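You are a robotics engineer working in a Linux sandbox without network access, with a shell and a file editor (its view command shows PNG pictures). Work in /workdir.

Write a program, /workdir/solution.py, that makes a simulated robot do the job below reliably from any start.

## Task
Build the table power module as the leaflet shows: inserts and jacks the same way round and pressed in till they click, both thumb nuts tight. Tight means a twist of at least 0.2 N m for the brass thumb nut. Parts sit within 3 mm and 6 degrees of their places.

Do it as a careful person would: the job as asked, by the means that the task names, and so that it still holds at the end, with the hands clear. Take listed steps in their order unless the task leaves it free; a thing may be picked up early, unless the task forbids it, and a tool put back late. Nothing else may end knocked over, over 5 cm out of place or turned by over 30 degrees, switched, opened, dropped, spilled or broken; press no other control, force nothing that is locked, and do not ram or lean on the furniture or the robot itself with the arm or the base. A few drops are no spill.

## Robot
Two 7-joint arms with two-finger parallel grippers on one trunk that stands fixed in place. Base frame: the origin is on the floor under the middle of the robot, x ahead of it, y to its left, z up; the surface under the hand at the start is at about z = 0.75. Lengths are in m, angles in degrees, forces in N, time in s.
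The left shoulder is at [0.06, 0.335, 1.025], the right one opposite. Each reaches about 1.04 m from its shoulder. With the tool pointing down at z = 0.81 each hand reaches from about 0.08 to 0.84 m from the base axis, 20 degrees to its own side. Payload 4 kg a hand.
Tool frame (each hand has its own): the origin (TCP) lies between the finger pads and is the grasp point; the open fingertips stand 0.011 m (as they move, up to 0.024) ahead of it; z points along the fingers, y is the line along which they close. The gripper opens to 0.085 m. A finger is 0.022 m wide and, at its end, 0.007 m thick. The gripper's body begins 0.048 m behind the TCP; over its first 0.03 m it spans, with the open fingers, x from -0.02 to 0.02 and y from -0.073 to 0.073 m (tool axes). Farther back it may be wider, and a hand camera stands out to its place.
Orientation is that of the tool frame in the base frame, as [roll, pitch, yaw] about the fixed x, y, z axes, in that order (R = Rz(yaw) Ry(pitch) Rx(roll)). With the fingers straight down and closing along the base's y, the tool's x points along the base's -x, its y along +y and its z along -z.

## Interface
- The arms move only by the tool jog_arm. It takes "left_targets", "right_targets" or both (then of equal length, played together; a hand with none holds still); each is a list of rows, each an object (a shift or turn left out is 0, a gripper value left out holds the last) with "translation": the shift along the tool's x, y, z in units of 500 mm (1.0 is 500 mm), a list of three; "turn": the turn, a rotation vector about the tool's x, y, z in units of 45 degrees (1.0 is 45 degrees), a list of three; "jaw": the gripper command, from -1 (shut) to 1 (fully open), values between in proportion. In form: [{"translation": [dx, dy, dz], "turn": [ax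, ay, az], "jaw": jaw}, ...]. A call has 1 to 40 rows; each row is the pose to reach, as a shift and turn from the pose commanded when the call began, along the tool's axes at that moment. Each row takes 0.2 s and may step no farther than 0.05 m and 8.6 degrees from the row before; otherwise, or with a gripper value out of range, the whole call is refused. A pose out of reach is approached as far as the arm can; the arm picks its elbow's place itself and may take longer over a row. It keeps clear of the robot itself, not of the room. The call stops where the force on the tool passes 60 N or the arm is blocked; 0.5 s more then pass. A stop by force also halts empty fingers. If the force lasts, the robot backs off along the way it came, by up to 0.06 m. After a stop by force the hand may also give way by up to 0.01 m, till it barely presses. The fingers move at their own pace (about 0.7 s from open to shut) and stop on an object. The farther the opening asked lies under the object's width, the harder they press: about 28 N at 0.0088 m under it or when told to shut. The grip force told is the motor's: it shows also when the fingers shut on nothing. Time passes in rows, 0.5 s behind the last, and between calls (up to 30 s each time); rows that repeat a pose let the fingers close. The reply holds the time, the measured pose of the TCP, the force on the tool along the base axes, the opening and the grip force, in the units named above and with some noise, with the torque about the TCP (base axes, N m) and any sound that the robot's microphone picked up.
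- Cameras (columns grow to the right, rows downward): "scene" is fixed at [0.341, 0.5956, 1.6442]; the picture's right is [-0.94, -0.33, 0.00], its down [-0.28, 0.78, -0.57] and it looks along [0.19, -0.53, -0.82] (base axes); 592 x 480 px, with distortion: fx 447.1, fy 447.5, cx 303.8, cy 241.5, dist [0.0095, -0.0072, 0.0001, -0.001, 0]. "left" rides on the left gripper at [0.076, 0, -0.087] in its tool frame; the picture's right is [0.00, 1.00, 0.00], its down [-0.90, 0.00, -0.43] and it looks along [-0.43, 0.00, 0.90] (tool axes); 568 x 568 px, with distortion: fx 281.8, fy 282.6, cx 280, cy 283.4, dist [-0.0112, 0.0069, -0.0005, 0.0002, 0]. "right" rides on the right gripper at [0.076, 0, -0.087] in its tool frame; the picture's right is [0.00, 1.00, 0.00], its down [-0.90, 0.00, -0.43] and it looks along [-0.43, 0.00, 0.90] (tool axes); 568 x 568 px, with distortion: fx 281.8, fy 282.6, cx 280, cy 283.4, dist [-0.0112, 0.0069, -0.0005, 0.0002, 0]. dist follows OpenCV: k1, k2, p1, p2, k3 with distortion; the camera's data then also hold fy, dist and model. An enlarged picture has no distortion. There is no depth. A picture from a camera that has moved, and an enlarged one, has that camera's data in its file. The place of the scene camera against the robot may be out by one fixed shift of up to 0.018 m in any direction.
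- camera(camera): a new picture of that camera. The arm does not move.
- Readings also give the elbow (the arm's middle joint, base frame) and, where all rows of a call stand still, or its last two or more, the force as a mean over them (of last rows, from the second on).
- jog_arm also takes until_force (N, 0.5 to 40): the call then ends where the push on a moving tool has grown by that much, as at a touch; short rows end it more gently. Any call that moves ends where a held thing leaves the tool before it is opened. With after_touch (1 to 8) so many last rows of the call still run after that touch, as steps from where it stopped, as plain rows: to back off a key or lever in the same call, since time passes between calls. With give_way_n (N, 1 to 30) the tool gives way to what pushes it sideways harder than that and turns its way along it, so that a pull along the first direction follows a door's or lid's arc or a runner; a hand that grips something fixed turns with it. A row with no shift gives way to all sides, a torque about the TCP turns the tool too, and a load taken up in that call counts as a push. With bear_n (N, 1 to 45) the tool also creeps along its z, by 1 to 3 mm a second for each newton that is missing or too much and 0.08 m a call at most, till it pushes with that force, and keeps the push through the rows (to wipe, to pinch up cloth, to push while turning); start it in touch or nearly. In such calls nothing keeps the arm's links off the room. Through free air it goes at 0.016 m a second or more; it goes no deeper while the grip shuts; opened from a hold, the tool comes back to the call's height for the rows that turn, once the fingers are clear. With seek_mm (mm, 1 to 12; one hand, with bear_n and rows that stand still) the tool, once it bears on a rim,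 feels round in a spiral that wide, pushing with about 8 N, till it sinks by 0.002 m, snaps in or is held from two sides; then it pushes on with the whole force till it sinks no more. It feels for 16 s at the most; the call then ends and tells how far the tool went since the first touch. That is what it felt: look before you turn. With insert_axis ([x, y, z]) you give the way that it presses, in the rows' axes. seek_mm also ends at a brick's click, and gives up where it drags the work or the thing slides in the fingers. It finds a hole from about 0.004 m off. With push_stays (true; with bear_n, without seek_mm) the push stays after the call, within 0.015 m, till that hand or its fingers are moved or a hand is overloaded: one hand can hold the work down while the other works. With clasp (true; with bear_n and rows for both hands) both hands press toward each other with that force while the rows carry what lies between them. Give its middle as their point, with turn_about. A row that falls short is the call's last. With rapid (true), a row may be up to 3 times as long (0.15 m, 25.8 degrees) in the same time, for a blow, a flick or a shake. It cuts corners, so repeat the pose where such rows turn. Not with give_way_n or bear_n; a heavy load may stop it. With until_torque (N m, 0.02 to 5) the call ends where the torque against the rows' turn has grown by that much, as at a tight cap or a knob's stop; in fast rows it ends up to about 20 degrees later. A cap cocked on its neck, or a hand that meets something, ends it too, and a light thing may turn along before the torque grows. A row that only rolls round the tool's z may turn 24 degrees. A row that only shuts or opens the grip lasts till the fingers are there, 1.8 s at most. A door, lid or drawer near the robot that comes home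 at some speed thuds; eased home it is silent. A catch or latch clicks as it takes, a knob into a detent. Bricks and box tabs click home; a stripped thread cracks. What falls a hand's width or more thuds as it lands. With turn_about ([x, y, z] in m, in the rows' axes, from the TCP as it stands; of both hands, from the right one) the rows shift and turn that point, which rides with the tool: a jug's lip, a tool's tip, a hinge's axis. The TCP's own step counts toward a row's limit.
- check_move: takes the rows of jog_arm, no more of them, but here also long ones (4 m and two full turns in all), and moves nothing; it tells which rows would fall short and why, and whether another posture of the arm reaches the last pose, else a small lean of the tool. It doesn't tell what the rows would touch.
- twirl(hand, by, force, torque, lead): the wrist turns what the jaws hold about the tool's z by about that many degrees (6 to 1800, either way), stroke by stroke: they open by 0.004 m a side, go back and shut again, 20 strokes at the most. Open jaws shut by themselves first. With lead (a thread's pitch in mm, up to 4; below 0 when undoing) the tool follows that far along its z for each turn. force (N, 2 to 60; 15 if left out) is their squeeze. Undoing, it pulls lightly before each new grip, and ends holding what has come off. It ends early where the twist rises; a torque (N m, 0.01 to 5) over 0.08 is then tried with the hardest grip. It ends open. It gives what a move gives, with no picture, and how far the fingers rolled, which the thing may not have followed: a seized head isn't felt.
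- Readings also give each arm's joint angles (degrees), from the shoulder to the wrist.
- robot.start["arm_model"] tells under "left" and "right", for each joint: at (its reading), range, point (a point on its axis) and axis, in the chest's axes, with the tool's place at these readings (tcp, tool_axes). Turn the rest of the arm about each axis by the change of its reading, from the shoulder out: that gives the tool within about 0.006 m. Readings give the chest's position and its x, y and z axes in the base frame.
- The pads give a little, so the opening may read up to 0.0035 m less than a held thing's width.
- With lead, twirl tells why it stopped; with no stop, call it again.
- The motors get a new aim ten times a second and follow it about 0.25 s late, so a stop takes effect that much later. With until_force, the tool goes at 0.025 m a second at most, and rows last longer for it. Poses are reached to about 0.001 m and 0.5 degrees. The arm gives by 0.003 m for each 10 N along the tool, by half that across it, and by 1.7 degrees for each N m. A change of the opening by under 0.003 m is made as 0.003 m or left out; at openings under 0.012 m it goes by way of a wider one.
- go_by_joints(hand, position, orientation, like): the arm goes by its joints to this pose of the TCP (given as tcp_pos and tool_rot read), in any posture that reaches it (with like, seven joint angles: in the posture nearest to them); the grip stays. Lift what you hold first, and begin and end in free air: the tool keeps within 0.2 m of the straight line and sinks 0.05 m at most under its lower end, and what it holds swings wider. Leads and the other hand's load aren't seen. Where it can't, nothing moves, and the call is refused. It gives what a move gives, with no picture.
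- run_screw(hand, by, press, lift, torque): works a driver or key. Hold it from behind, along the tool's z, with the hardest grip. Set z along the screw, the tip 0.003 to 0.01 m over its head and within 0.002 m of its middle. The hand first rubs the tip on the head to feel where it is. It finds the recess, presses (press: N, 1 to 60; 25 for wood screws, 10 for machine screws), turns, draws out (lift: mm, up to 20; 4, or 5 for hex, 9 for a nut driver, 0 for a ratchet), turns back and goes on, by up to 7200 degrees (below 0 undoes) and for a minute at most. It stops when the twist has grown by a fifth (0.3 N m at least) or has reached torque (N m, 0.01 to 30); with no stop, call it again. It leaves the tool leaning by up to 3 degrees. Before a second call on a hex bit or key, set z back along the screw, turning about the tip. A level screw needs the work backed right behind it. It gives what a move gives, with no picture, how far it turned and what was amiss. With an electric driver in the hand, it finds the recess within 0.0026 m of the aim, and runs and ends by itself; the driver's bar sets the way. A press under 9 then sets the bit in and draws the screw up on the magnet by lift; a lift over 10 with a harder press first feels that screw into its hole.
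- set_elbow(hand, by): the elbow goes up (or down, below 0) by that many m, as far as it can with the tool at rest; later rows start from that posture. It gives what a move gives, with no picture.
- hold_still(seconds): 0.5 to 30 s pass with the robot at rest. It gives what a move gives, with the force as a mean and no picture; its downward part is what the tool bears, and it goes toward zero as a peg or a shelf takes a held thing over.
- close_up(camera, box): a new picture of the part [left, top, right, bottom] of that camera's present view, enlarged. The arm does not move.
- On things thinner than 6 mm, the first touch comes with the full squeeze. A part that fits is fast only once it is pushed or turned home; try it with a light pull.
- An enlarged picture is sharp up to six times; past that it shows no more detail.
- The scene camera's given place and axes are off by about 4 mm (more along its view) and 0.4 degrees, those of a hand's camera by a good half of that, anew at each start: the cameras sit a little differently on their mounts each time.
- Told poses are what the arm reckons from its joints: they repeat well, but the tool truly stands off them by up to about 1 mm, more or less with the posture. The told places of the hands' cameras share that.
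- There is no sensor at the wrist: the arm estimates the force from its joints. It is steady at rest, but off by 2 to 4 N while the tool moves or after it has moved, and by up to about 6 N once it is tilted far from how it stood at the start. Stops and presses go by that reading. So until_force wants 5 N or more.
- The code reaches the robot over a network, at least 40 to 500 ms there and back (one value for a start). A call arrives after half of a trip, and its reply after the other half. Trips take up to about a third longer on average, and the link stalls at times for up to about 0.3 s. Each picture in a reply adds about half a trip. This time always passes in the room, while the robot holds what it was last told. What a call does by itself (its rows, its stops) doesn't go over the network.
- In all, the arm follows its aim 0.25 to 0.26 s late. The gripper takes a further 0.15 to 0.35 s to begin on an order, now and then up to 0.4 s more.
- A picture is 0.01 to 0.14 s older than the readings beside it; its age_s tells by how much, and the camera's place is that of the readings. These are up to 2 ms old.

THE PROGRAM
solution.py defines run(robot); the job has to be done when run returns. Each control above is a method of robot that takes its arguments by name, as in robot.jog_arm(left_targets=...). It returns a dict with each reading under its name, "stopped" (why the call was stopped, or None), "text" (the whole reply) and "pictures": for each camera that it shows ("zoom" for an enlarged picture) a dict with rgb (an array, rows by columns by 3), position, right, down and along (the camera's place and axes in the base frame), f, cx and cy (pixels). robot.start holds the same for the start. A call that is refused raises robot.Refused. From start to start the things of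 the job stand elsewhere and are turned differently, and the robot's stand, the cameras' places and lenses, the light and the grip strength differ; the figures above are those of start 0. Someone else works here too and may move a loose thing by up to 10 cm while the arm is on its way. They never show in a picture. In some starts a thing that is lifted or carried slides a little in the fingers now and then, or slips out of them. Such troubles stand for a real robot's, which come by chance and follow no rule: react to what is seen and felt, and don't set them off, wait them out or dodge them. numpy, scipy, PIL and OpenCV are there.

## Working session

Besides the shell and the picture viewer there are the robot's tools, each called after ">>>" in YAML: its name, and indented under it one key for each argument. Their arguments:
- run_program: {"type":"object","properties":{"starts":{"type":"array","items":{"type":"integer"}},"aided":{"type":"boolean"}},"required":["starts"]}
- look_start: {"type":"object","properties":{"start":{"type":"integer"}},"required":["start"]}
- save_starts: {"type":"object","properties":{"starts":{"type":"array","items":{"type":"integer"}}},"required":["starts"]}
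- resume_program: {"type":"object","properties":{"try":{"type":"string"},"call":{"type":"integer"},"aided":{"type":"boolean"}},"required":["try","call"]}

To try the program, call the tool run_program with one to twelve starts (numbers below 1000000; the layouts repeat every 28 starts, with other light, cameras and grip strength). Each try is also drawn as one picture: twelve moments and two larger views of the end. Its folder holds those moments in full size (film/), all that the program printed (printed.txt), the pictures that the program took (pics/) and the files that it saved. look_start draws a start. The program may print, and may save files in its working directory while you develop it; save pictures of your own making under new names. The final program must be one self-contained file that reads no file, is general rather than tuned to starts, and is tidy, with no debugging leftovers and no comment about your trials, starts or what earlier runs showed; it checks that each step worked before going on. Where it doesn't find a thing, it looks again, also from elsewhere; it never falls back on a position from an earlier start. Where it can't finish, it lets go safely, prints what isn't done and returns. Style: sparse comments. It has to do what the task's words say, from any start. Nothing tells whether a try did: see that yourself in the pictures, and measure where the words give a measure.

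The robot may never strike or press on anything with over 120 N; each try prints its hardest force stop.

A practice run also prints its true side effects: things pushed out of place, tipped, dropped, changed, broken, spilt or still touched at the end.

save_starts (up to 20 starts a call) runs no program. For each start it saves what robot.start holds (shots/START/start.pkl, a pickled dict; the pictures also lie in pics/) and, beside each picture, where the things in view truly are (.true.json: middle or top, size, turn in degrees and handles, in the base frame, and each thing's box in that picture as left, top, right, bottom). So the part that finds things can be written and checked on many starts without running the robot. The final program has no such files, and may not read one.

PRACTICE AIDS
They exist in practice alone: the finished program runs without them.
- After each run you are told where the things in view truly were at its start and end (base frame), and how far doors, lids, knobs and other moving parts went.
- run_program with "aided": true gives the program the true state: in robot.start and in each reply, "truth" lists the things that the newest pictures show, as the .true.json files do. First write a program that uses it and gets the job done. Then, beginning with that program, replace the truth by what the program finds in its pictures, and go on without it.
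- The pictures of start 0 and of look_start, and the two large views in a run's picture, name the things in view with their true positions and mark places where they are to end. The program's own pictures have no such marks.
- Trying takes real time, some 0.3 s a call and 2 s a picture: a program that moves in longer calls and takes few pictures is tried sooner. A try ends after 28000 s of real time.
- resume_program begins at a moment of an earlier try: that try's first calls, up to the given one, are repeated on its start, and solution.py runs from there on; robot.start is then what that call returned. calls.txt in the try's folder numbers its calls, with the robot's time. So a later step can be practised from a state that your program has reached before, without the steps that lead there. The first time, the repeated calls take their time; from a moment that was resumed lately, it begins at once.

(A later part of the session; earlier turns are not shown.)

```bash
cd /workdir && cat src/e_search.py src/f_plan.py
```

```text
# ---------------------------------------------------------------- finding things

QUARTERS = [turn(Z, 90 * i) for i in range(4)]
FACES_UP = [np.eye(4), turn(X, 90), turn(Y, 90), turn(X, -90), turn(Y, -90), turn(X, 180)]


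def grid(centre, half, cell):
    steps = cell * np.arange(-half, half)
    return centre + steps[:, None, None] * X + steps[None, :, None] * Y


def flattened(view, image, points, cell):
    """The image as it falls on a level grid of points."""
    ratio = cell / view.grain(points.mean((0, 1)))
    return view.sample(cv2.GaussianBlur(image, (0, 0), min(0.4 * ratio, 4)) if ratio > 1.2 else image, points)


def edge_field(view, shape, centre, half, cell, boxes):
    """On a level grid, how clearly an edge passes, with twice its direction as the phase."""
    points = grid(centre, 2 * half, cell / 2)
    gx, gy = gradients(flattened(view, view.image(shape.colour), points, cell / 2), 1.2)
    seen = view.shows(points[::2, ::2], boxes)
    noise = noise_level(gx[::2, ::2][seen][None], gy[::2, ::2][seen][None]) if seen.any() else 1.0
    if shape is NUT:
        noise = 0.6  # brass mirrors its surroundings: go by the outline of its colour
    power = np.sum(gx * gx + gy * gy, -1) + (2 * noise) ** 2
    real, imaginary = (cv2.GaussianBlur(v / power, (0, 0), 1.5)[::2, ::2]
                       for v in (np.sum(gy * gy - gx * gx, -1), np.sum(2 * gx * gy, -1)))
    return ((real + 1j * imaginary) * seen).astype(np.complex64)


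def search(view, shape, poses, centre, radius, cell, boxes):
    """The poses, each shifted level by up to radius to where its edges match best; the best match first."""
    half = fft.next_fast_len(int((radius + 1.3 * np.linalg.norm(shape.half)) / cell) + 2)
    field = fft.fft2(edge_field(view, shape, centre, half, cell, boxes))
    steps = np.arange(-int(radius / cell), int(radius / cell) + 1)
    allowed = np.hypot(steps[:, None], steps) * cell <= radius
    matches = []
    for T in poses:
        points, across, _, _, weight = shape.edges(T, view.eye)
        flat = view.onto(points, centre[2])
        along = view.onto(points + 1e-4 * np.cross(across, unit(points - view.eye)), centre[2]) - flat
        cells = np.round((flat - centre)[:, :2] / cell).astype(int) + half
        template = np.zeros(field.shape, np.complex64)
        np.add.at(template, tuple(cells.T % (2 * half)), -weight * np.exp(2j * np.arctan2(along[:, 1], along[:, 0])))
        score = fft.ifft2(field * np.conj(fft.fft2(template))).real[np.ix_(steps, steps)] * allowed
        i, j = np.unravel_index(score.argmax(), score.shape)
        moved = view.onto(view.onto(T[:3, 3], centre[2]) + cell * np.array([steps[i], steps[j], 0]), T[2, 3])
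        matches.append((score[i, j] - 0.15 * weight.sum(), pose(moved, T[:3, :3])))
    return [T for _, T in sorted(matches, key=lambda m: -m[0])]


def attitudes(shape, stage):
    """Ways that a part may lie: first flat on a face, then leaning a little, then anyhow."""
    if shape is NUT:
        rings = ((0, 90, 180), (18, 36, 54, 72), (108, 126, 144, 162))[stage]
        return [turn(Z, yaw) @ turn(Y, tilt) for tilt in rings
                for yaw in np.linspace(0, 360, 1 + int(22 * np.sin(np.radians(tilt))), endpoint=False)]
    if stage == 2:
        return [pose(axes=R) for R in Rotation.random(900, random_state=0).as_matrix()]
    faces, span = (FACES_UP[:3], 180) if shape in JACKS else (FACES_UP[:2], 360)
    leans = [turn(turn(Z, a)[:3, 0], 22 if shape in JACKS else 15) for a in range(0, 360, 60)] if stage else [np.eye(4)]
    return [lean @ turn(Z, yaw) @ face for lean in leans for face in faces for yaw in range(0, span, 10)]


def look_alikes(shape, T):
    """Poses in which the part has about the same outline."""
    if shape in (NUT, FRAME):
        return [T, T @ turn(X, 180)] if shape is NUT else [T]
    return [T @ flip @ quarter for flip in (np.eye(4), turn(X, 180)) for quarter in QUARTERS]


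def tilt(T):
    """By how much the nearest face is out of level."""
    return np.degrees(np.arccos(min(np.abs(T[2, :3]).max(), 1)))


def levelled(shape, T):
    up = T[2, :3]
    if shape is NUT:
        normal = np.sign(up[2]) * Z if abs(up[2]) > 0.7 else unit(up * [1, 1, 0])
    else:
        normal = np.sign(up) * (np.abs(up) == np.abs(up).max())
    return turned(T, swing(T[:3, :3] @ normal, Z))


def best(fits):
    return max(fits, key=lambda f: f.evidence)


def rested(fit, views, boxes):
    """A picture tells distance poorly: move the part along the line of sight until it rests on something."""
    shape, T, eye = fit.shape, fit.pose, views[-1].eye

    def lowered(T):
        for _ in range(3):
            gap = boxes.gaps_below(apply(T, shape.skin)).min()
            T = pose(eye + (T[:3, 3] - eye) * (1 + gap / (eye[2] - T[2, 3])), T[:3, :3])
        return T

    options = [(0.7 * fit.evidence, fit)]
    for start, spread in ((levelled(shape, T), LEVEL), (T, (0.02, 0.02, 1e-6, 30, 30, 30))):
        if apart(start, T)[1] < 15:
            for _ in range(2):
                option = refine(shape, lowered(start), views, spread, reaches=(1.3, 0.8, 0.6), boxes=boxes)
                start = option.pose
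            points = apply(start, shape.skin)
            lies_flat = spread is LEVEL and boxes.gaps_below(points[points[:, 2] < points[:, 2].min() + MM]).max() < 2 * MM
            if apart(start, T)[0] < 0.08 * np.linalg.norm(eye - T[:3, 3]):
                options.append((option.evidence * (1.6 if lies_flat else 1.05 if spread is LEVEL else 1), option))
    return max(options, key=lambda o: o[0])[1]


def polish(shape, T, views, boxes):
    """The best resting pose near T, whichever way round the part is."""
    T = refine(shape, T, views, boxes=boxes).pose
    fits = [refine(shape, V, views, reaches=(1.3, 0.8, 0.6), boxes=boxes) for V in look_alikes(shape, T)]
    fit = best(rested(f, views, boxes) for f in sorted(fits, key=lambda f: -f.evidence)[:2])
    return best(Fit(shape, V, views, boxes) for V in look_alikes(shape, fit.pose))


def locate(shape, view, point, boxes, radius=0.022):
    """Searches the view around the point for a part; the best fit, which may be a poor one."""
    boxes, fits = boxes.near(point, 0.12), []
    floor = 1 - boxes.gaps_below(np.array([[point[0], point[1], 1.0]]))[0]
    centre = view.onto(point, floor + 1.6 * shape.half.min())
    for stage in range(3):
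        poses = [pose(view.onto(centre, floor + np.abs(A[2, :3]) @ shape.half), A[:3, :3]) for A in attitudes(shape, stage)]
        matches = search(view, shape, poses, centre, radius, (1.1 if shape in INSERTS else 0.8) * MM, boxes)
        rough = best(refine(shape, T, [view], reaches=(3, 2, 1.3, 0.8), boxes=boxes) for T in matches[:6])
        fits.append(polish(shape, rough.pose, [view], boxes))
        if best(fits).body > 0.8 and (best(fits).seen[MARK] < 10 or best(fits).mark > 0.7):
            break
    return best(fits)


def cover(view, shape, T, boxes):
    """How much of the part's visible outline is filled with its colour; None where little of it shows."""
    points = apply(shape.boxes.moved(T).poses, FILLING * shape.boxes.halves[:, None]).reshape(-1, 3)
    seen = view.shows(points, boxes)
    return float(view.sample(view.share(shape.colour), points[seen][None]).mean()) if seen.mean() > 0.5 else None


FILLING = np.array(list(itertools.product((-0.75, -0.25, 0.25, 0.75), repeat=3)))


def patches(view, shape, points, allowed, cell, boxes):
    """Points of a grid on the table in front of which there is an unexplained patch of the part's colour."""
    size = int(round(1.7 * shape.half.min() / cell)) | 1
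    share = flattened(view, view.share(shape.colour), points, cell) * allowed
    coloured = share > 0.1
    share[coloured] *= view.shows(points[coloured], boxes)
    density, found = cv2.blur(share, (size, size)), []
    while density.max() > 0.5:
        wide = cv2.GaussianBlur(np.maximum(density - 0.3, 0), (0, 0), size / 3) * (density > 0.5)
        point = points[np.unravel_index(wide.argmax(), wide.shape)]
        found.append(point)
        density[np.linalg.norm(points - point, axis=-1) < 2 * shape.half.max()] = 0
    return found


def find_board(views):
    """The pose of the green board, or None if the views do not show the whole of it."""
    cell = 4 * MM
    points = grid(np.array([0.6, 0, BOARD_TOP]), 190, cell)
    green = np.zeros(points.shape[:2], bool)
    for view in views:
        tint = flattened(view, chroma(cv2.GaussianBlur(view.rgb, (0, 0), 1.5)) - view.board, points, cell)
        green |= view.shows(points) & (np.hypot(tint[..., 0], 0.6 * tint[..., 1]) < 0.13)
    green = cv2.morphologyEx(green.astype(np.uint8), cv2.MORPH_OPEN, np.ones((3, 3)))
    count, labels, stats, _ = cv2.connectedComponentsWithStats(cv2.morphologyEx(green, cv2.MORPH_CLOSE, np.ones((9, 9))))
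    if count < 2:
        return None
    area = points[labels == 1 + stats[1:, cv2.CC_STAT_AREA].argmax()]
    (x, y), size, yaw = cv2.minAreaRect(area[:, :2].astype(np.float32))
    if np.abs(np.sort(size) - 2 * BOARD.half[:2]).max() > 0.03:
        return None
    T = pose((x, y, TABLE + BOARD.half[2])) @ turn(Z, wrap(2 * (yaw + 90 * (size[0] > size[1]))) / 2)
    return refine(BOARD, T, views, LEVEL, reaches=(15, 10, 6, 4)).pose


def find_frame(views, centre, boxes):
    """The best fit of the frame anywhere within reach of the centre."""
    centre = np.array([centre[0], centre[1], BOARD_TOP + 2 * FRAME.half[2]])
    poses = [pose(centre - FRAME.half[2] * Z) @ turn(Z, yaw) for yaw in np.arange(-90, 90, 2.0)]
    starts = [T for view in views for T in search(view, FRAME, poses, centre, 0.33, 4 * MM, boxes)[:3]]
    return best(refine(FRAME, T, views, (0.02, 0.02, 0.004, 2, 4, 30), T[:3, :3], (8, 5, 3, 2, 1.3), boxes) for T in starts)


# ---------------------------------------------------------------- what is where

class Part:
    """A loose part, with a score for each kind and way round that has its outline."""

    def __init__(self, guesses, looks=0):
        self.guesses, self.looks = sorted(guesses, key=lambda g: -g[0]), looks
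        score, self.shape, self.pose = self.guesses[0]
        self.sure = len(guesses) == 1 or score - self.guesses[1][0] > 26

    @classmethod
    def seen(cls, fit, view, boxes, earlier=None):
        guesses = []
        for shape in INSERTS if fit.shape in INSERTS else [fit.shape]:
            for T in [fit.pose] if shape in (NUT, FRAME) else look_alikes(shape, fit.pose):
                body, marks = Fit(shape, T, [view], boxes).surplus
                # Glare can wipe out a print, so marks that are not seen count for little.
                score = max(marks, -20) + 4 * (shape is fit.shape) if shape in INSERTS else max(3 * marks, -20) + body
                prior = earlier.belief(shape, T) if earlier else 12 * T[2, 2] * (shape in INSERTS)
                guesses.append((score + prior, shape, T))
        return cls(guesses, earlier.looks + 1 if earlier else 0)

    def belief(self, shape, T):
        scores = [score for score, other, V in self.guesses if other is shape and apart(T, V)[1] < 30]
        return max([-45] + [score - self.guesses[0][0] for score in scores])

    def moved(self, by):
        return Part([(score, shape, by @ T) for score, shape, T in self.guesses])

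    @property
    def position(self):
        return self.pose[:3, 3]

    @property
    def boxes(self):
        return self.shape.boxes.moved(self.pose)


BOARD_PLACE = pose((-0.010, 0, -0.042))
LEAFLET = block((20, 0, 153), (40, 420, 306)).moved(pose((0.165, 0, -0.004)) @ turn(Y, 30))


class Scene:
    """The board with the module as far as it is built, the leaflet behind it, and the loose parts."""

    def __init__(self, channel):
        self.channel, self.module, self.built, self.loose = channel, CHANNEL, [], []

    @property
    def board(self):
        return self.channel @ BOARD_PLACE

    @property
    def front(self):
        """The board's pose with x pointing away from the robot."""
        return self.board @ turn(Z, 180 * (self.channel[0, 0] < 0))

    def things(self, but=None):
        return sum((part.boxes for part in self.loose if part is not but), Boxes())

    def solids(self, but=None):
        return self.module.boxes.moved(self.channel) + BOARD.boxes.moved(self.board) + self.things(but)

    def obstacles(self, but=None):
        table = Boxes(pose((0.6, 0, TABLE - 0.5)), (1, 1, 0.5))
        return self.solids(but) + self.things(but).grown(2 * MM) + LEAFLET.moved(self.front).grown(8 * MM) + table

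    def explained(self, shape):
        """What hides the table or accounts for a patch of that part's colour."""
        built = sum((other.boxes.moved(pose(place)) for other, place in self.built if other.colour == shape.colour), Boxes())
        module = self.module.boxes if shape.colour == 'grey' else built
        return (module.moved(self.channel) + self.things()).grown(4 * MM) + LEAFLET.moved(self.front).grown(5 * MM)

    def add(self, shape, place):
        self.built.append((shape, place))
        self.module = self.module.joined(shape, place)

    def rests(self, but):
        """Free places on the table in front of the board, where both arms reach."""
        places = [apply(self.front, np.array([-BOARD.half[0] - ahead, 0, 0])) * X + (0, y, TABLE)
                  for ahead in (0.06, 0.11) for y in (0, 0.07, -0.07, 0.14, -0.14)]
        return [place for place in places if not len(self.things(but).near(place, 0.065).poses)][:5]


# ---------------------------------------------------------------- grasps

LIFT = 0.045


def hand_boxes(opening):
    return finger_boxes(opening) + (PALM + CAMERA).grown(3 * MM)


def lowest(poses, points):
    return (poses[..., 2, :3] @ points.T).min(-1) + poses[..., 2, 3]


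def grasps(shape, T):
    """Tool poses in the part's frame, the widths that they grip, and the cost of how little of it the pads cover."""
    up, found = T[2, :3], []
    if shape is NUT:
        closings = [turn(Z, angle)[:3, :3] @ unit(np.cross(Z, up + 0.02 * X)) for angle in range(0, 360, 15)]
    else:
        closings = [X, -X] if shape is FRAME else [X, -X, Y, -Y, Z, -Z]
    shifts = {FRAME: (0, 25, -25, 50, -50), NUT: (0, 5, -5, 9, -9)}.get(shape, (0, 4, -4) if shape in JACKS else (0,))
    offsets = np.array(list(itertools.product(shifts, np.arange(-13, 6) if shape in INSERTS else np.arange(-6, 6)))) * MM
    steps = np.linspace(-1, 1, 15)
    for y in closings:
        if abs(y @ up) > 0.36:
            continue
        a = -Z if abs(y[2]) < 0.5 else X
        b = np.cross(y, a)
        if shape is NUT:
            width, enough, face = 2 * shape.half[0], 0.9, (2.7 + 4.7 * steps[:, None]) * MM * Z
        else:
            sides = np.minimum([np.abs(a) @ shape.half, np.abs(b) @ shape.half], 0.065)
            face = (steps[:, None, None] * sides[0] * a + steps[:, None] * sides[1] * b).reshape(-1, 3)
            width, enough = 2 * np.abs(y) @ shape.half, 0.13 if shape in INSERTS else 0.45 if shape in JACKS else 0.08
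        for pitch in range(0, 360, 5):
            z = turn(y, pitch)[:3, :3] @ a
            if z @ up > -0.4:
                continue
            x = np.cross(y, z)
            across, along = face @ x - offsets[:, :1], face @ z - offsets[:, 1:]
            covered = np.mean(np.clip((0.0105 - np.abs(across)) / 0.003, 0, 1) * np.clip(-along / 0.003, 0, 1), 1) / enough
            for (shift, depth), share in zip(offsets[covered > 0.55], covered[covered > 0.55]):
                G = pose(shift * x + (depth - tip_ahead(width)) * z, np.stack([x, y, z], 1))
                found.append((G, width, 3 * max(1 - share, 0) - 20 * depth + 20 * abs(shift)))
    return [np.array(column) for column in zip(*found)]


def upwards(tool):
    """The steepest direction in which the open fingers slide past what is between them."""
    return unit(Z - tool[2, 1] * tool[:3, 1])


def is_free(tool, width, opening, obstacles, own=Boxes()):
    """Whether the hand can come down to the pose and close there."""
    sweep, obstacles = 0.08 * upwards(tool), obstacles.near(tool[:3, 3], 0.42)
    return (finger_boxes(width).moved(tool).clearance(obstacles.near(tool[:3, 3], 0.1)) > 1.2 * MM
            and hand_boxes(opening).moved(tool).clearance(obstacles + own, sweep) > 1.2 * MM)


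Plan = collections.namedtuple('Plan', 'cost arm part grasp width opening target final')


def moves(scene, arms, part, targets, final, replaced=None):
    """Ways to take the part to one of the target poses, all of one attitude; the cheapest first."""
    shape, obstacles = part.shape, scene.obstacles(replaced or part)
    G, width, cost = grasps(shape, part.pose)
    pick, keep = part.pose @ G, np.ones(len(G), bool)
    for T in (part.pose, targets[0]):
        floor = lowest(T, shape.skin)
        keep &= lowest(T @ G, finger_boxes(width.min()).corners()) > floor - (MM if tilt(T) > 2 else -MM)
        keep &= lowest(T @ G, (PALM + CAMERA).corners()) > floor + 0.025
    if final or shape is FRAME:
        lean = between(G[:, :3, 2], -Z)
        keep &= (lean < 16) & ((np.abs(G[:, 0, 1]) > 0.99) | (shape is NUT))
        cost = cost + lean / (2 if shape is NUT else 6)
    cost = cost + sum((between((T @ G)[:, :3, 2], -Z) / 45) ** 2 for T in (part.pose, targets[0]))
    options = []
    for arm in arms:
        own = cost + arm.strain(pick) + arm.strain(pose(LIFT * Z) @ pick) + arm.detour(pick)
        order = [i for i in np.argsort(own) if keep[i] and np.isfinite(own[i])][:600]
        put = targets[None] @ G[order][:, None]
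        total = own[order, None] + arm.strain(put) + arm.strain(pose(LIFT * Z) @ put)
        total += np.abs(arm.joints(put)[0][..., 6] - arm.joints(pick[order])[0][:, 6:]) / (100 if shape is FRAME else 400)
        total += 0.02 * np.arange(len(targets)) / 12
        options += [(total[k, j] + extra, arm, order[k], j, slack) for k, j in np.argwhere(np.isfinite(total))
                    for slack, extra in ((0.013, 0), (0.007, 1))]
    reachable = functools.cache(lambda i, slack: is_free(pick[i], width[i], width[i] + slack, obstacles, part.boxes))
    placeable = functools.cache(lambda i, j: is_free(targets[j] @ G[i], width[i], width[i] + 0.008, obstacles))
    for total, arm, i, j, slack in sorted(options, key=lambda o: o[0]):
        if reachable(i, slack) and placeable(i, j):
            yield Plan(total, arm, part, G[i], width[i], width[i] + slack, targets[j], final)


def rest_poses(scene, part, face):
    """Poses on the free places with that side up."""
    attitude = swing(face, Z) if face[2] > -0.5 else turn(X, 180)
    yaws = (0, 180) if part.shape is FRAME else range(0, 360, 30)
    height = -lowest(attitude, part.shape.skin)
    poses = [pose(place + height * Z) @ turn(Z, yaw) @ attitude for place in scene.rests(part) for yaw in yaws]
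    others = scene.things(part)
    return np.array([T for T in poses if part.shape.boxes.moved(T).clearance(others) > 0.02])


def next_move(scene, arms, part, goals, regrasps=2, replaced=None):
    """The first move of the shortest way to a goal (without goals: to any rest in front of the board)."""
    shape, up = part.shape, part.pose[2, :3]
    if goals is not None and part.sure and up[2] > (0.998 if shape is NUT or shape in JACKS else 0.9):
        plan = next(moves(scene, arms, part, goals, True, replaced), None)
        if plan:
            return plan
    sides = [unit(up * [1, 1, 0] + 1e-3 * X)] if shape is NUT else [] if shape is FRAME else [X, -X, Y, -Y]
    for count, faces in enumerate(([Z], sorted(sides, key=lambda face: -face @ up))[:regrasps]):
        for face in faces:
            targets, failed = rest_poses(scene, replaced or part, face), set()
            for plan in moves(scene, arms, part, targets, False, replaced) if len(targets) else ():
                if plan.target.tobytes() not in failed:
                    moved = Part([(0, shape, plan.target)])
                    if goals is None or next_move(scene, arms, moved, goals, count, replaced or part):
                        return plan._replace(cost=plan.cost + 10 * (count + 1))
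                    failed.add(plan.target.tobytes())
                    if len(failed) > 12:
                        break
    return None
```

```bash
cd /workdir && cat src/g_job.py; cat tools/debug.py
```

```text
# ---------------------------------------------------------------- the job

LOOKOUTS = ((-0.06, 0.23), (-0.24, 0.12), (-0.08, 0.42), (-0.02, 0.04))
RIVALS = {SWITCH: [SWITCH], CHARGER: [CHARGER], SOCKET: [SOCKET], DATA: [DATA],
          JACKS[0]: [JACKS[0], NUT], NUT: [NUT, JACKS[0]], JACKS[1]: [JACKS[1]]}


def facing_down(position, yaw=180, lean=0):
    return pose(position) @ turn(Y, -lean) @ turn(Z, yaw) @ DOWN


def convincing(fit, view, boxes):
    share = cover(view, fit.shape, fit.pose, boxes)
    if fit.shape is FRAME:
        return fit.body > 0.7 and fit.evidence > 200
    if fit.shape in INSERTS:
        return share is not None and share > 0.3 and fit.body > 0.5 and fit.evidence > 35
    return share is not None and share > 0.55 and fit.evidence > 22


class Job:
    def __init__(self, robot):
        self.robot, self.state = robot, robot.start
        self.arms = [Arm(self, 'left'), Arm(self, 'right')]
        self.scene, self.steps, self.clicks, self.dismissed = None, list(STEPS), 0, []

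    def call(self, control, **arguments):
        try:
            reply = getattr(self.robot, control)(**arguments)
        except self.robot.Refused as refusal:
            raise Trouble(f'{control} was refused: {refusal}') from None
        self.clicks += reply['text'].count('snap')
        trace(self, control, arguments, reply)  # dbg
        return reply

    def act(self, control, **arguments):
        self.state = self.call(control, **arguments)
        return self.state

    def park(self, arm):
        if not arm.parked:
            arm.move(arm.route(facing_down((0.36, 0.56 * arm.side, 1.0), 180 + 30 * arm.side)))
            arm.parked = True

    def make_way(self, arm):
        for other in self.arms:
            if other is not arm and other.load is None:
                self.park(other)

    # ---- looking

    def picture(self, arm):
        picture = self.call('camera', camera=arm.name)['pictures'][arm.name]
        return View(picture, arm.pose, arm.opening, arm.mount, arm.board_tint)

    def close_up(self, arm, view, point, size):
        """An enlarged picture of about that width round the point."""
        limits = np.array(view.rgb.shape[1::-1])
        slant = np.linalg.norm(point - view.eye) / (view.grain(point) * view.picture['f'])
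        half = int(np.clip(size / 2 / view.grain(point) * slant, 47, limits.min() // 2 - 1))
        middle = np.clip(view.pixels(point), half, limits - half).astype(int)
        picture = self.call('close_up', camera=arm.name, box=[*(middle - half).tolist(), *(middle + half).tolist()])
        return View(picture['pictures']['zoom'], arm.pose, arm.opening, arm.mount, arm.board_tint)

    def find_channel(self):
        for x, y in ((0.56, 0.05), (0.46, 0.0), (0.60, -0.08), (0.58, 0.16)):
            for arm in self.arms:
                arm.by_joints(arm.leaned(facing_down((x, y + 0.25 * arm.side, 1.12), lean=9)))
            views = [self.picture(arm) for arm in self.arms]
            for arm, view in zip(self.arms, views):
                arm.board_tint = view.board = board_chroma(view.rgb)
            board = None if any(view.board is None for view in views) else find_board(views)
            if board is not None:
                fit = refine(CHANNEL, board @ inverse(BOARD_PLACE), views, LEVEL, reaches=(8, 5, 3, 2))
                if fit.body > 0.3:
                    self.scene = Scene(fit.pose)
                    return views
        raise Trouble('the board with the channel was not found')

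    def calibrate(self, arm, first_view):
        scene, views = self.scene, [first_view]
        middle = scene.channel[:3, 3]
        for yaw in (180 + 90 * arm.side, 180, 180 - 90 * arm.side):
            arm.travel(arm.leaned(facing_down(middle + (-0.04 * (yaw == 180), 0.06 * arm.side, 0.134), yaw)))
            views.append(self.picture(arm))
            views.append(self.close_up(arm, views[-1], middle + 0.12 * arm.side * Y, 0.16))
        arm.mount, scene.channel, _ = calibrate(views, scene.channel, scene.board)
        note(self, 'cal', arm.name, arm.mount[:3, 3] / MM, rotation_vector(arm.mount), scene.channel[:3, 3] / MM, [round(Fit(CHANNEL, scene.channel, [v]).body, 2) for v in views])  # dbg

    def register(self, views, boxes):
        """Where the module stands as these views show it."""
        scene = self.scene
        for reaches in ((3, 2, 1.3, 0.8, 0.6), (12, 8, 5, 3, 2, 1.3, 0.8, 0.6)):
            fit = refine(scene.module, scene.channel, views, (0.02, 0.02, 0.0003, 0.01, 0.01, 2), reaches=reaches, boxes=boxes)
            note(self, 'register', (fit.pose - scene.channel)[:3, 3] / MM, rotation_vector(fit.pose), round(fit.body, 2), round(fit.mark, 2))  # dbg
            if fit.body > 0.42:
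                scene.channel = levelled(CHANNEL, shifted(fit.pose, Z * (scene.channel[2, 3] - fit.pose[2, 3])))
                return fit.pose
        raise Trouble('the channel was not seen clearly')

    def examine(self, arm, view, shapes, point, earlier=None, radius=0.022):
        """Looks closely at a place and notes the part that is there, if any."""
        boxes = self.scene.solids()
        close = self.close_up(arm, view, point, 2 * radius + (0.05 if shapes[0] in INSERTS else 0.02))
        fits = [locate(shape, close, point, boxes, radius) for shape in shapes]
        if earlier:
            fits.append(polish(earlier.shape, earlier.pose, [close], boxes.near(point, 0.12)))
        fit = best(fits)
        note(self, 'examine', fit.shape.name, fit.pose[:3, 3] / MM, 'tilt %.0f' % between(fit.pose[:3, 2], Z), 'body %.2f mark %.2f ev %.0f' % (fit.body, fit.mark, fit.evidence), cover(close, fit.shape, fit.pose, boxes))  # dbg
        keep(self, close, fit.shape, fit.pose)  # dbg
        if not convincing(fit, close, boxes) or len(self.scene.things().near(fit.pose[:3, 3], 3 * MM).poses):
            return None
        same = earlier and np.linalg.norm(earlier.position - fit.pose[:3, 3]) < 0.015
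        self.scene.loose.append(Part.seen(fit, close, boxes, earlier if same else None))
        note(self, '  is', self.scene.loose[-1].shape.name, [round(g[0]) for g in self.scene.loose[-1].guesses[:3]])  # dbg
        return self.scene.loose[-1]

    def examine_frame(self, view, earlier=None):
        scene = self.scene
        boxes = scene.solids().grown(MM)
        for attempt in range(0 if earlier else 1, 2):
            start = find_frame([view], scene.channel[:3, 3], boxes).pose if attempt else earlier.pose
            fit = rested(refine(FRAME, start, [view], (0.02, 0.02, 0.004, 2, 4, 30), start[:3, :3], boxes=boxes), [view], scene.solids())
            note(self, 'frame', fit.pose[:3, 3] / MM, rotation_vector(fit.pose), round(fit.body, 2), round(fit.evidence))  # dbg
            keep(self, view, FRAME, fit.pose)  # dbg
            if convincing(fit, view, boxes):
                scene.loose.append(Part([(0, FRAME, fit.pose)]))
                return scene.loose[-1]
        return None

    def observe(self, arm, focus=None, margin=0.12):
        """Brings the loose parts up to date from where the hand is; returns the focus as it is now seen."""
        scene, view = self.scene, self.picture(arm)
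        wanted = [shape for shape, _ in self.steps]
        around, reach = (focus.position, 0.17) if focus else (view.eye * (1, 1, 0) + TABLE * Z, 0.5)
        for part in list(scene.loose):
            share = cover(view, part.shape, part.pose, scene.solids(part))
            if part is focus or (share is not None and share < 0.4):
                scene.loose.remove(part)
                note(self, 'gone', part.shape.name, share) if part is not focus else 0  # dbg
        if focus and focus.shape is FRAME:
            focus = self.examine_frame(view, focus)
        elif focus:
            focus = self.examine(arm, view, RIVALS[focus.shape], focus.position, focus)
        if FRAME in wanted and not self.known(FRAME):
            self.examine_frame(view)
        cell = 3 * MM
        points = grid(around * (1, 1, 0) + TABLE * Z, int(reach / cell), cell)
        near = np.all(np.abs(apply(inverse(scene.board), points.reshape(-1, 3)))[:, :2] < BOARD.half[:2] + margin, 1)
        for shape in {shape.colour: shape for shape in RIVALS if shape in wanted}.values():
            for point in patches(view, shape, points, near.reshape(points.shape[:2]), cell, scene.explained(shape)):
                point = view.onto(point, BOARD_TOP + shape.half.min())
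                if not scene.things().grown(4 * MM).hide(point[None], view.eye)[0] \
                        and not any(colour == shape.colour and np.linalg.norm(point - p) < 0.025 for colour, p in self.dismissed):
                    if not self.examine(arm, view, [s for s in RIVALS[shape] if s in wanted], point):
                        self.dismissed.append((shape.colour, point))
        return focus

    def known(self, shape):
        return [part for part in self.scene.loose if part.shape is shape]

    def look_out(self, arm, x, y, margin=0.12):
        place = self.scene.board[:3, 3] * (1, 1, 0) + (x, y * arm.side, 1.12)
        arm.travel(arm.leaned(facing_down(place, lean=9)), OPEN)
        self.dismissed = []
        self.observe(arm, margin=margin)

    def find(self, shape):
        """The loose parts of that kind; looks round, ever more widely, if none is known."""
        for (number, (x, y)), arm in itertools.product(enumerate(LOOKOUTS), sorted(self.arms, key=lambda a: a.parked)):
            if self.known(shape):
                break
            self.look_out(arm, x, y, 0.25 if number else 0.12)
        if not self.known(shape):
            raise Trouble(f'the {shape.name} was not found')
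        return self.known(shape)

    def other_view(self, part):
        """An arm and a pose from which to see the part, with the camera far from where it is now."""
        options, obstacles = [], self.scene.obstacles()
        for arm, yaw in itertools.product(self.arms, range(45, 316, 45)):
            T = arm.leaned(facing_down(part.position + 0.15 * Z, yaw))
            if np.isfinite(arm.strain(T)) and hand_boxes(OPEN).moved(T).clearance(obstacles) > 0.01:
                away = min(np.linalg.norm((T - arm.pose)[:3, 0]), 1.5) * (not arm.parked)
                options.append((away - between(T[:3, 2], -Z) / 20 - arm.strain(T), arm, T))
        if not options:
            raise Trouble(f'the {part.shape.name} is out of reach')
        return max(options, key=lambda o: o[0])[1:]

    # ---- taking and putting down

    def choose(self, shape, goals):
        """The best next move for a part of that kind or, if it is hemmed in, for a neighbour."""
        scene, parts = self.scene, self.find(shape)
        plans = [plan for plan in (next_move(scene, self.arms, part, goals) for part in parts) if plan]
        if plans or parts[0].looks == 0:
            return min(plans, key=lambda plan: plan.cost, default=None)
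        reach = 0.1 + shape.half.max()
        neighbours = [part for part in scene.loose if part.shape is not shape and len(part.boxes.near(parts[0].position, reach).poses)]
        neighbours.sort(key=lambda part: part.boxes.clearance(parts[0].boxes))
        return next(filter(None, (next_move(scene, self.arms, part, None) for part in neighbours)), None)

    def approach(self, shape, goals):
        """Brings a hand over the part and returns a plan that was made from a close look at it."""
        fresh = None
        for _ in range(9):
            plan = self.choose(shape, goals)
            part = plan.part if plan else self.known(shape)[0]
            if plan and not (part.shape in INSERTS and not part.sure and part.looks == 1):
                arm, tool = plan.arm, part.pose @ plan.grasp
                hover = arm.leaned(shifted(tool, 0.10 * upwards(tool)))
                note(self, 'plan', part.shape.name, arm.name, 'final' if plan.final else plan.target[:3, 3] / MM, 'tilts %.0f %.0f' % tuple(between((T @ plan.grasp)[:3, 2], -Z) for T in (part.pose, plan.target)), 'cost %.1f' % plan.cost, plan.opening - plan.width, arm.joints(tool)[0].round())  # dbg
                if part is fresh and np.all(np.array(apart(arm.pose, hover)) < (0.03, 25)):
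                    return plan
            else:
                arm, hover = self.other_view(part)
            arm.travel(hover, max(0.05, plan.opening) if plan else OPEN)
            fresh = self.observe(arm, part)
        raise Trouble(f'no way was found to take the {shape.name}')

    def take(self, plan):
        arm, part = plan.arm, plan.part
        tool = part.pose @ plan.grasp
        way = upwards(tool)
        arm.move([shifted(tool, (LIFT + 0.01) * way)], plan.opening)
        self.scene.loose.remove(part)
        if not arm.creep([shifted(tool, LIFT * way), tool]):
            raise Trouble(f'the fingers met something beside the {part.shape.name}')
        tool = arm.pose
        arm.grip(0)
        note(self, 'grip', arm.opening, plan.width, (inverse(part.pose @ plan.grasp) @ arm.pose)[:3, 3] / MM)  # dbg
        if not -0.004 < arm.opening - plan.width < 0.003:
            raise Trouble(f'the {part.shape.name} was missed')
        held = inverse(plan.grasp)
        held[[0, 2], 3] = (inverse(tool) @ part.pose)[[0, 2], 3]
        arm.load = Part([(0, part.shape, held)])

    def check_load(self, arm):
        if arm.opening < 2 * np.abs(arm.load.pose[1, :3]) @ arm.load.shape.half * (1 if arm.load.shape is not NUT else 0.6) - 0.005:
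            raise Trouble(f'the {arm.load.shape.name} slipped out')

    def carry(self, arm, tool):
        """Takes the load to a place over that pose of the tool."""
        arm.travel(arm.leaned(shifted(tool, max(CARRY - tool[2, 3], 0.06) * Z)))
        self.check_load(arm)

    def let_go(self, arm, slack=0.008):
        arm.relax()
        arm.grip(min(arm.opening + slack, OPEN))
        arm.load = None
        arm.move([arm.leaned(shifted(arm.pose, 0.05 * upwards(arm.pose)), REACH)])

    def put_down(self, arm, target):
        tool = target @ inverse(arm.load.pose)
        self.carry(arm, tool)
        arm.move([shifted(tool, 0.03 * Z)])
        arm.creep([shifted(tool, -0.5 * MM * Z)], limit=6, step=0.004)
        self.check_load(arm)
        placed = arm.pose @ arm.load.pose
        self.let_go(arm, 0.012)
        return placed

    # ---- fitting

    def aim(self, arm, goal):
        """Looks at the load and at the module; returns the pose of the tool that puts the load in place."""
        scene, load = self.scene, arm.load
        place = inverse(scene.channel) @ goal
        self.carry(arm, goal @ inverse(load.pose))
        view, expected = self.picture(arm), arm.pose @ load.pose
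        if load.shape is FRAME:
            return self.aim_frame(arm, view, place)
        views = [view, self.close_up(arm, view, goal[:3, 3], 0.15)]
        close = self.close_up(arm, view, expected[:3, 3], 2.2 * np.linalg.norm(load.shape.half) + 0.01)
        fit = self.held(load.shape, expected, [close], arm.pose)
        load.pose = inverse(arm.pose) @ fit.pose
        goal = self.register(views, load.shape.boxes.moved(fit.pose).grown(2 * MM) + scene.things()) @ place
        keep(self, views[1], scene.module, goal @ inverse(place))  # dbg
        if load.shape is not NUT and best(Fit(load.shape, fit.pose @ Q, [close]) for Q in QUARTERS).evidence > fit.evidence + 8:
            raise Trouble(f'the {load.shape.name} is the wrong way round in the hand')
        return goal @ inverse(load.pose)

    def held(self, shape, expected, views, tool):
        """Fits the load, taking it to have slid in the fingers only where the pictures clearly say so."""
        firm = refine(shape, expected, views, (0.002, 0.001, 2e-5, 0.01, 0.02, 0.02), tool[:3, :3])
        starts = [shifted(turned(expected, turn(tool[:3, 1], pitch)), slide * tool[:3, 2])
                  for pitch, slide in ((0, 0), (10, 0.002), (-10, 0.002), (0, 0.005))]
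        slid = best(refine(shape, T, views, (0.01, 0.001, 0.01, 0.01, 20, 0.02), tool[:3, :3], (5, 3, 2, 1.3, 0.8, 0.6)) for T in starts)
        for f in (firm, slid):  # dbg
            note(self, 'held', tool[:3, :3].T @ (f.pose - expected)[:3, 3] / MM, tool[:3, :3].T @ rotation_vector(f.pose @ inverse(expected)), 'body %.2f mark %.2f ev %.0f' % (f.body, f.mark, f.evidence))  # dbg
        fit = slid if slid.evidence > 1.12 * firm.evidence + 2 else firm
        keep(self, views[-1], shape, fit.pose)  # dbg
        if fit.evidence < 10 or apart(fit.pose, expected)[1] > 14:
            raise Trouble(f'the {shape.name} has shifted in the fingers')
        return fit

    def aim_frame(self, arm, own_view, place):
        """The hand's own camera cannot see the frame's ends, so the other hand's camera helps."""
        scene, helper = self.scene, self.arms[arm.side > 0]
        expected = arm.pose @ arm.load.pose
        end = expected[:3, 3] + STUD * MM * helper.side * Y
        helper.travel(helper.leaned(facing_down(end * (1, 1, 0) + (-0.03, 0.11 * helper.side, 0.96), 180 + 90 * helper.side)), OPEN)
        view = self.picture(helper)
        views = [view, self.close_up(helper, view, end - 0.02 * Z, 0.16)]
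        self.park(helper)
        frame, hand = FRAME.boxes.moved(expected).grown(4 * MM), hand_boxes(arm.opening).moved(arm.pose).grown(5 * MM)
        theirs = self.register(views, frame + hand + scene.things())
        own = self.register([own_view], frame + scene.things())
        for view in views:
            view.camera, view.hand = own @ inverse(theirs) @ view.camera, view.hand + hand
        fit = self.held(FRAME, expected, [own_view] + views, arm.pose)
        arm.load.pose = inverse(arm.pose) @ fit.pose
        return own @ place @ inverse(arm.load.pose)

    def lower(self, arm, goal, rim, catch):
        """Feeds the load over a rim, that high above its place, down to where it catches."""
        for _ in range(3):
            tool = self.aim(arm, goal)
            arm.move([shifted(tool, (rim + 0.007) * Z)])
            arm.creep([shifted(tool, (rim + 0.005) * Z), shifted(tool, (catch - MM) * Z)], step=0.0025)
            note(self, 'lowered', (arm.pose - tool)[:3, 3] / MM, arm.force)  # dbg
            if arm.pose[2, 3] - tool[2, 3] > catch + 0.004:
                arm.bear(10, 5, seek_mm=4)
                note(self, 'sought', (arm.pose - tool)[:3, 3] / MM, arm.force)  # dbg
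            self.check_load(arm)
            if arm.pose[2, 3] - tool[2, 3] < catch + 0.004:
                return tool
            arm.relax()
        raise Trouble(f'the {arm.load.shape.name} does not go on')

    def holds_fast(self, arm):
        """A light pull."""
        before = arm.pose[2, 3]
        arm.rise(0.005)
        fast = arm.pose[2, 3] - before < 0.0015
        arm.rise(-0.005)
        return fast

    def press_in(self, arm, goal):
        shape, clicks = arm.load.shape, self.clicks
        tool = self.lower(arm, goal, 0.026 if shape in INSERTS else 0.016, 0.002)
        for force in (28, 38):
            if self.clicks == clicks:
                arm.bear(force, 8)
                note(self, 'pressed', (arm.pose - tool)[:3, 3] / MM, arm.force, self.clicks - clicks)  # dbg
        arm.relax()
        done = self.clicks > clicks or (arm.pose[2, 3] < tool[2, 3] + MM and self.holds_fast(arm))
        self.let_go(arm)
        if not done:
            raise Trouble(f'the {shape.name} did not click')

    def lay_frame(self, arm, goal):
        tool = self.lower(arm, goal, 0.028, 0)
        self.let_go(arm)

    def roll(self, arm, angle, start=0.0, sink=(0.0, 0.0)):
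        """Rows that roll the tool about its axis."""
        shares = np.linspace(0, 1, int(abs(angle) / 23.5) + 2)[1:]
        return [{'turn': [0, 0, (start + share * angle) / 45],
                 'translation': [0, 0, (sink[0] + share * (sink[1] - sink[0])) / 0.5]} for share in shares]

    def screw_on(self, arm, goal):
        travel, grip_height = 0.006, 0.0025 + tip_ahead(0.026) - NUT.half[2]
        tool = self.lower(arm, goal, 0.016, travel)
        stud = (tool @ arm.load.pose)[:3, 3]
        arm.relax()
        arm.grip(0.033)
        arm.load = None
        start = arm.with_roll(stud + (grip_height + travel + 0.012) * Z, -Z, -150 * arm.side)
        arm.move(arm.route(start, 0))
        arm.move([shifted(start, -0.012 * Z)])
        arm.grip(0)
        for stroke in range(14):
            if abs(arm.opening - 0.0255) > 0.002:
                raise Trouble('the thumb nut was lost on its stud')
            sink = float(np.clip(arm.pose[2, 3] - stud[2] - grip_height, 0, 0.3 / 360 * 1.0))
            if stroke >= 8:
                arm.jog(self.roll(arm, 280, sink=(0, sink)))
                if self.is_tight(arm):
                    arm.move([shifted(arm.pose, 0.05 * Z)])
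                    return
                arm.jog([{'translation': [0, 0, -0.02]}] + self.roll(arm, -290, sink=(-0.01, -0.01)) + [{'turn': [0, 0, -290 / 45]}, {'turn': [0, 0, -290 / 45], 'jaw': -1}])
                continue
            rows = self.roll(arm, 300, sink=(0.001, sink + 0.001))
            rows += [dict(rows[-1], jaw=2 * 0.032 / OPEN - 1), dict(rows[-1], translation=[0, 0, -0.02])]
            rows += self.roll(arm, -300, 300, (-0.01, -0.01))
            rows += [{'translation': [0, 0, sink / 0.5]}] * 2 + [{'translation': [0, 0, sink / 0.5], 'jaw': -1}]
            arm.jog(rows)
            note(self, 'stroke', stroke, (arm.pose[:3, 3] - stud) / MM, arm.reading('joint angles')[6], arm.opening, arm.force, arm.reading('torque'), round(arm.elbow_swing()))  # dbg
        raise Trouble('the thumb nut does not get tight')

    def is_tight(self, arm):
        """Twists on in small steps and compares the torque with that of the opened hand; ends open."""
        twists = []
        for _ in range(5):
            arm.jog([{'turn': [0, 0, 2 / 45]}] * 3)
            twists.append(arm.reading('torque')[2])
        arm.jog([{}] * 3, 0.032)
        note(self, 'twists', np.array(twists), arm.reading('torque')[2])  # dbg
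        return np.sort(twists)[-2] - arm.reading('torque')[2] > 0.25

    # ---- the steps

    def install(self, shape, place):
        for _ in range(7):
            goal = self.scene.channel @ pose(np.array(place) * MM)
            yaws = {FRAME: (0, 180), NUT: range(0, 360, 30)}.get(shape, (0,))
            plan = self.approach(shape, np.array([goal @ turn(Z, yaw) for yaw in yaws]))
            self.take(plan)
            if plan.final:
                return {FRAME: self.lay_frame, NUT: self.screw_on}.get(shape, self.press_in)(plan.arm, plan.target)
            placed = self.put_down(plan.arm, plan.target)
            self.scene.loose.append(plan.part.moved(placed @ inverse(plan.part.pose)))
        raise Trouble(f'the {shape.name} could not be turned the right way')

    def free_hands(self):
        """Puts down what a hand still holds and lifts the hands off the work."""
        for arm in self.arms:
            if arm.load is not None and arm.opening > 0.008:
                try:
                    shape, held = arm.load.shape, arm.pose @ arm.load.pose
                    targets = rest_poses(self.scene, Part([(0, arm.load.shape, held)]), held[2, :3])
                    strain = arm.strain(targets @ inverse(arm.load.pose)) + arm.detour(targets @ inverse(arm.load.pose))
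                    placed = self.put_down(arm, targets[strain.argmin()])
                    self.scene.loose.append(Part([(0, shape, placed)]))
                except Trouble as trouble:
                    print(f'Could not put down: {trouble}')
            if arm.pose[2, 3] < CARRY - 0.01 or arm.load is not None:
                self.let_go(arm, 0.01)

    def work(self):
        views = self.find_channel()
        for arm, view in zip(self.arms, views):
            self.calibrate(arm, view)
            self.look_out(arm, *LOOKOUTS[0])
        while self.steps:
            shape, place = self.steps[0]
            for attempt in range(6):
                try:
                    self.install(shape, place)
                    break
                except Trouble as trouble:
                    print(f'Trying again: {trouble}')
                    note(self, 'TROUBLE', trouble)  # dbg
                    self.free_hands()
            else:
                return
            note(self, 'DONE', shape.name)  # dbg
            self.scene.add(shape, np.array(place) * MM)
            del self.steps[0]


def run(robot):
    job = Job(robot)
    try:
        job.work()
    except Trouble as trouble:
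        print(f'Giving up: {trouble}')
    finally:  # dbg
        finish(job)  # dbg
    for arm in job.arms:
        job.park(arm)
    print('Not done: ' + ', '.join(shape.name for shape, _ in job.steps) if job.steps else 'The module is built.')


import pickle as _pk, time as _tm
_LOG=open('log.txt','w'); _KEEP=[]; _N=[0,0]
np.set_printoptions(suppress=True,precision=2,linewidth=250)
def note(job,*a):
    print('%4.0f #%d'%(job.state['clock'],_N[0]),*[round(float(x),4) if isinstance(x,(float,np.floating)) else x for x in a],file=_LOG,flush=True)
def trace(job,control,arguments,reply):
    _N[0]+=1
    if control in('camera','close_up'): _N[1]+=1
    std=('stops so','clock','left_','right_','chest','left joints','right joints')
    ex=[l[:140] for l in reply['text'].split('\n') if not l.startswith(std)] if control not in('camera','close_up') else [l for l in reply['text'].split('\n') if 'heard' in l]
    if ex: note(job,'   >',control,ex)
def keep(job,view,shape,T):
    _KEEP.append(dict(call=_N[0],n=_N[1],shape=shape.name,built=len(job.scene.built),T=T,camera=view.camera,tool=view.tool,board=view.board,channel=job.scene.channel,hand=(view.hand.poses,view.hand.halves),pic={k:v for k,v in view.picture.items() if k!='rgb'}))
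    _pk.dump(_KEEP,open('keep.pkl','wb'))
def finish(job):
    note(job,'END cpu %.0f'%_tm.process_time())
```

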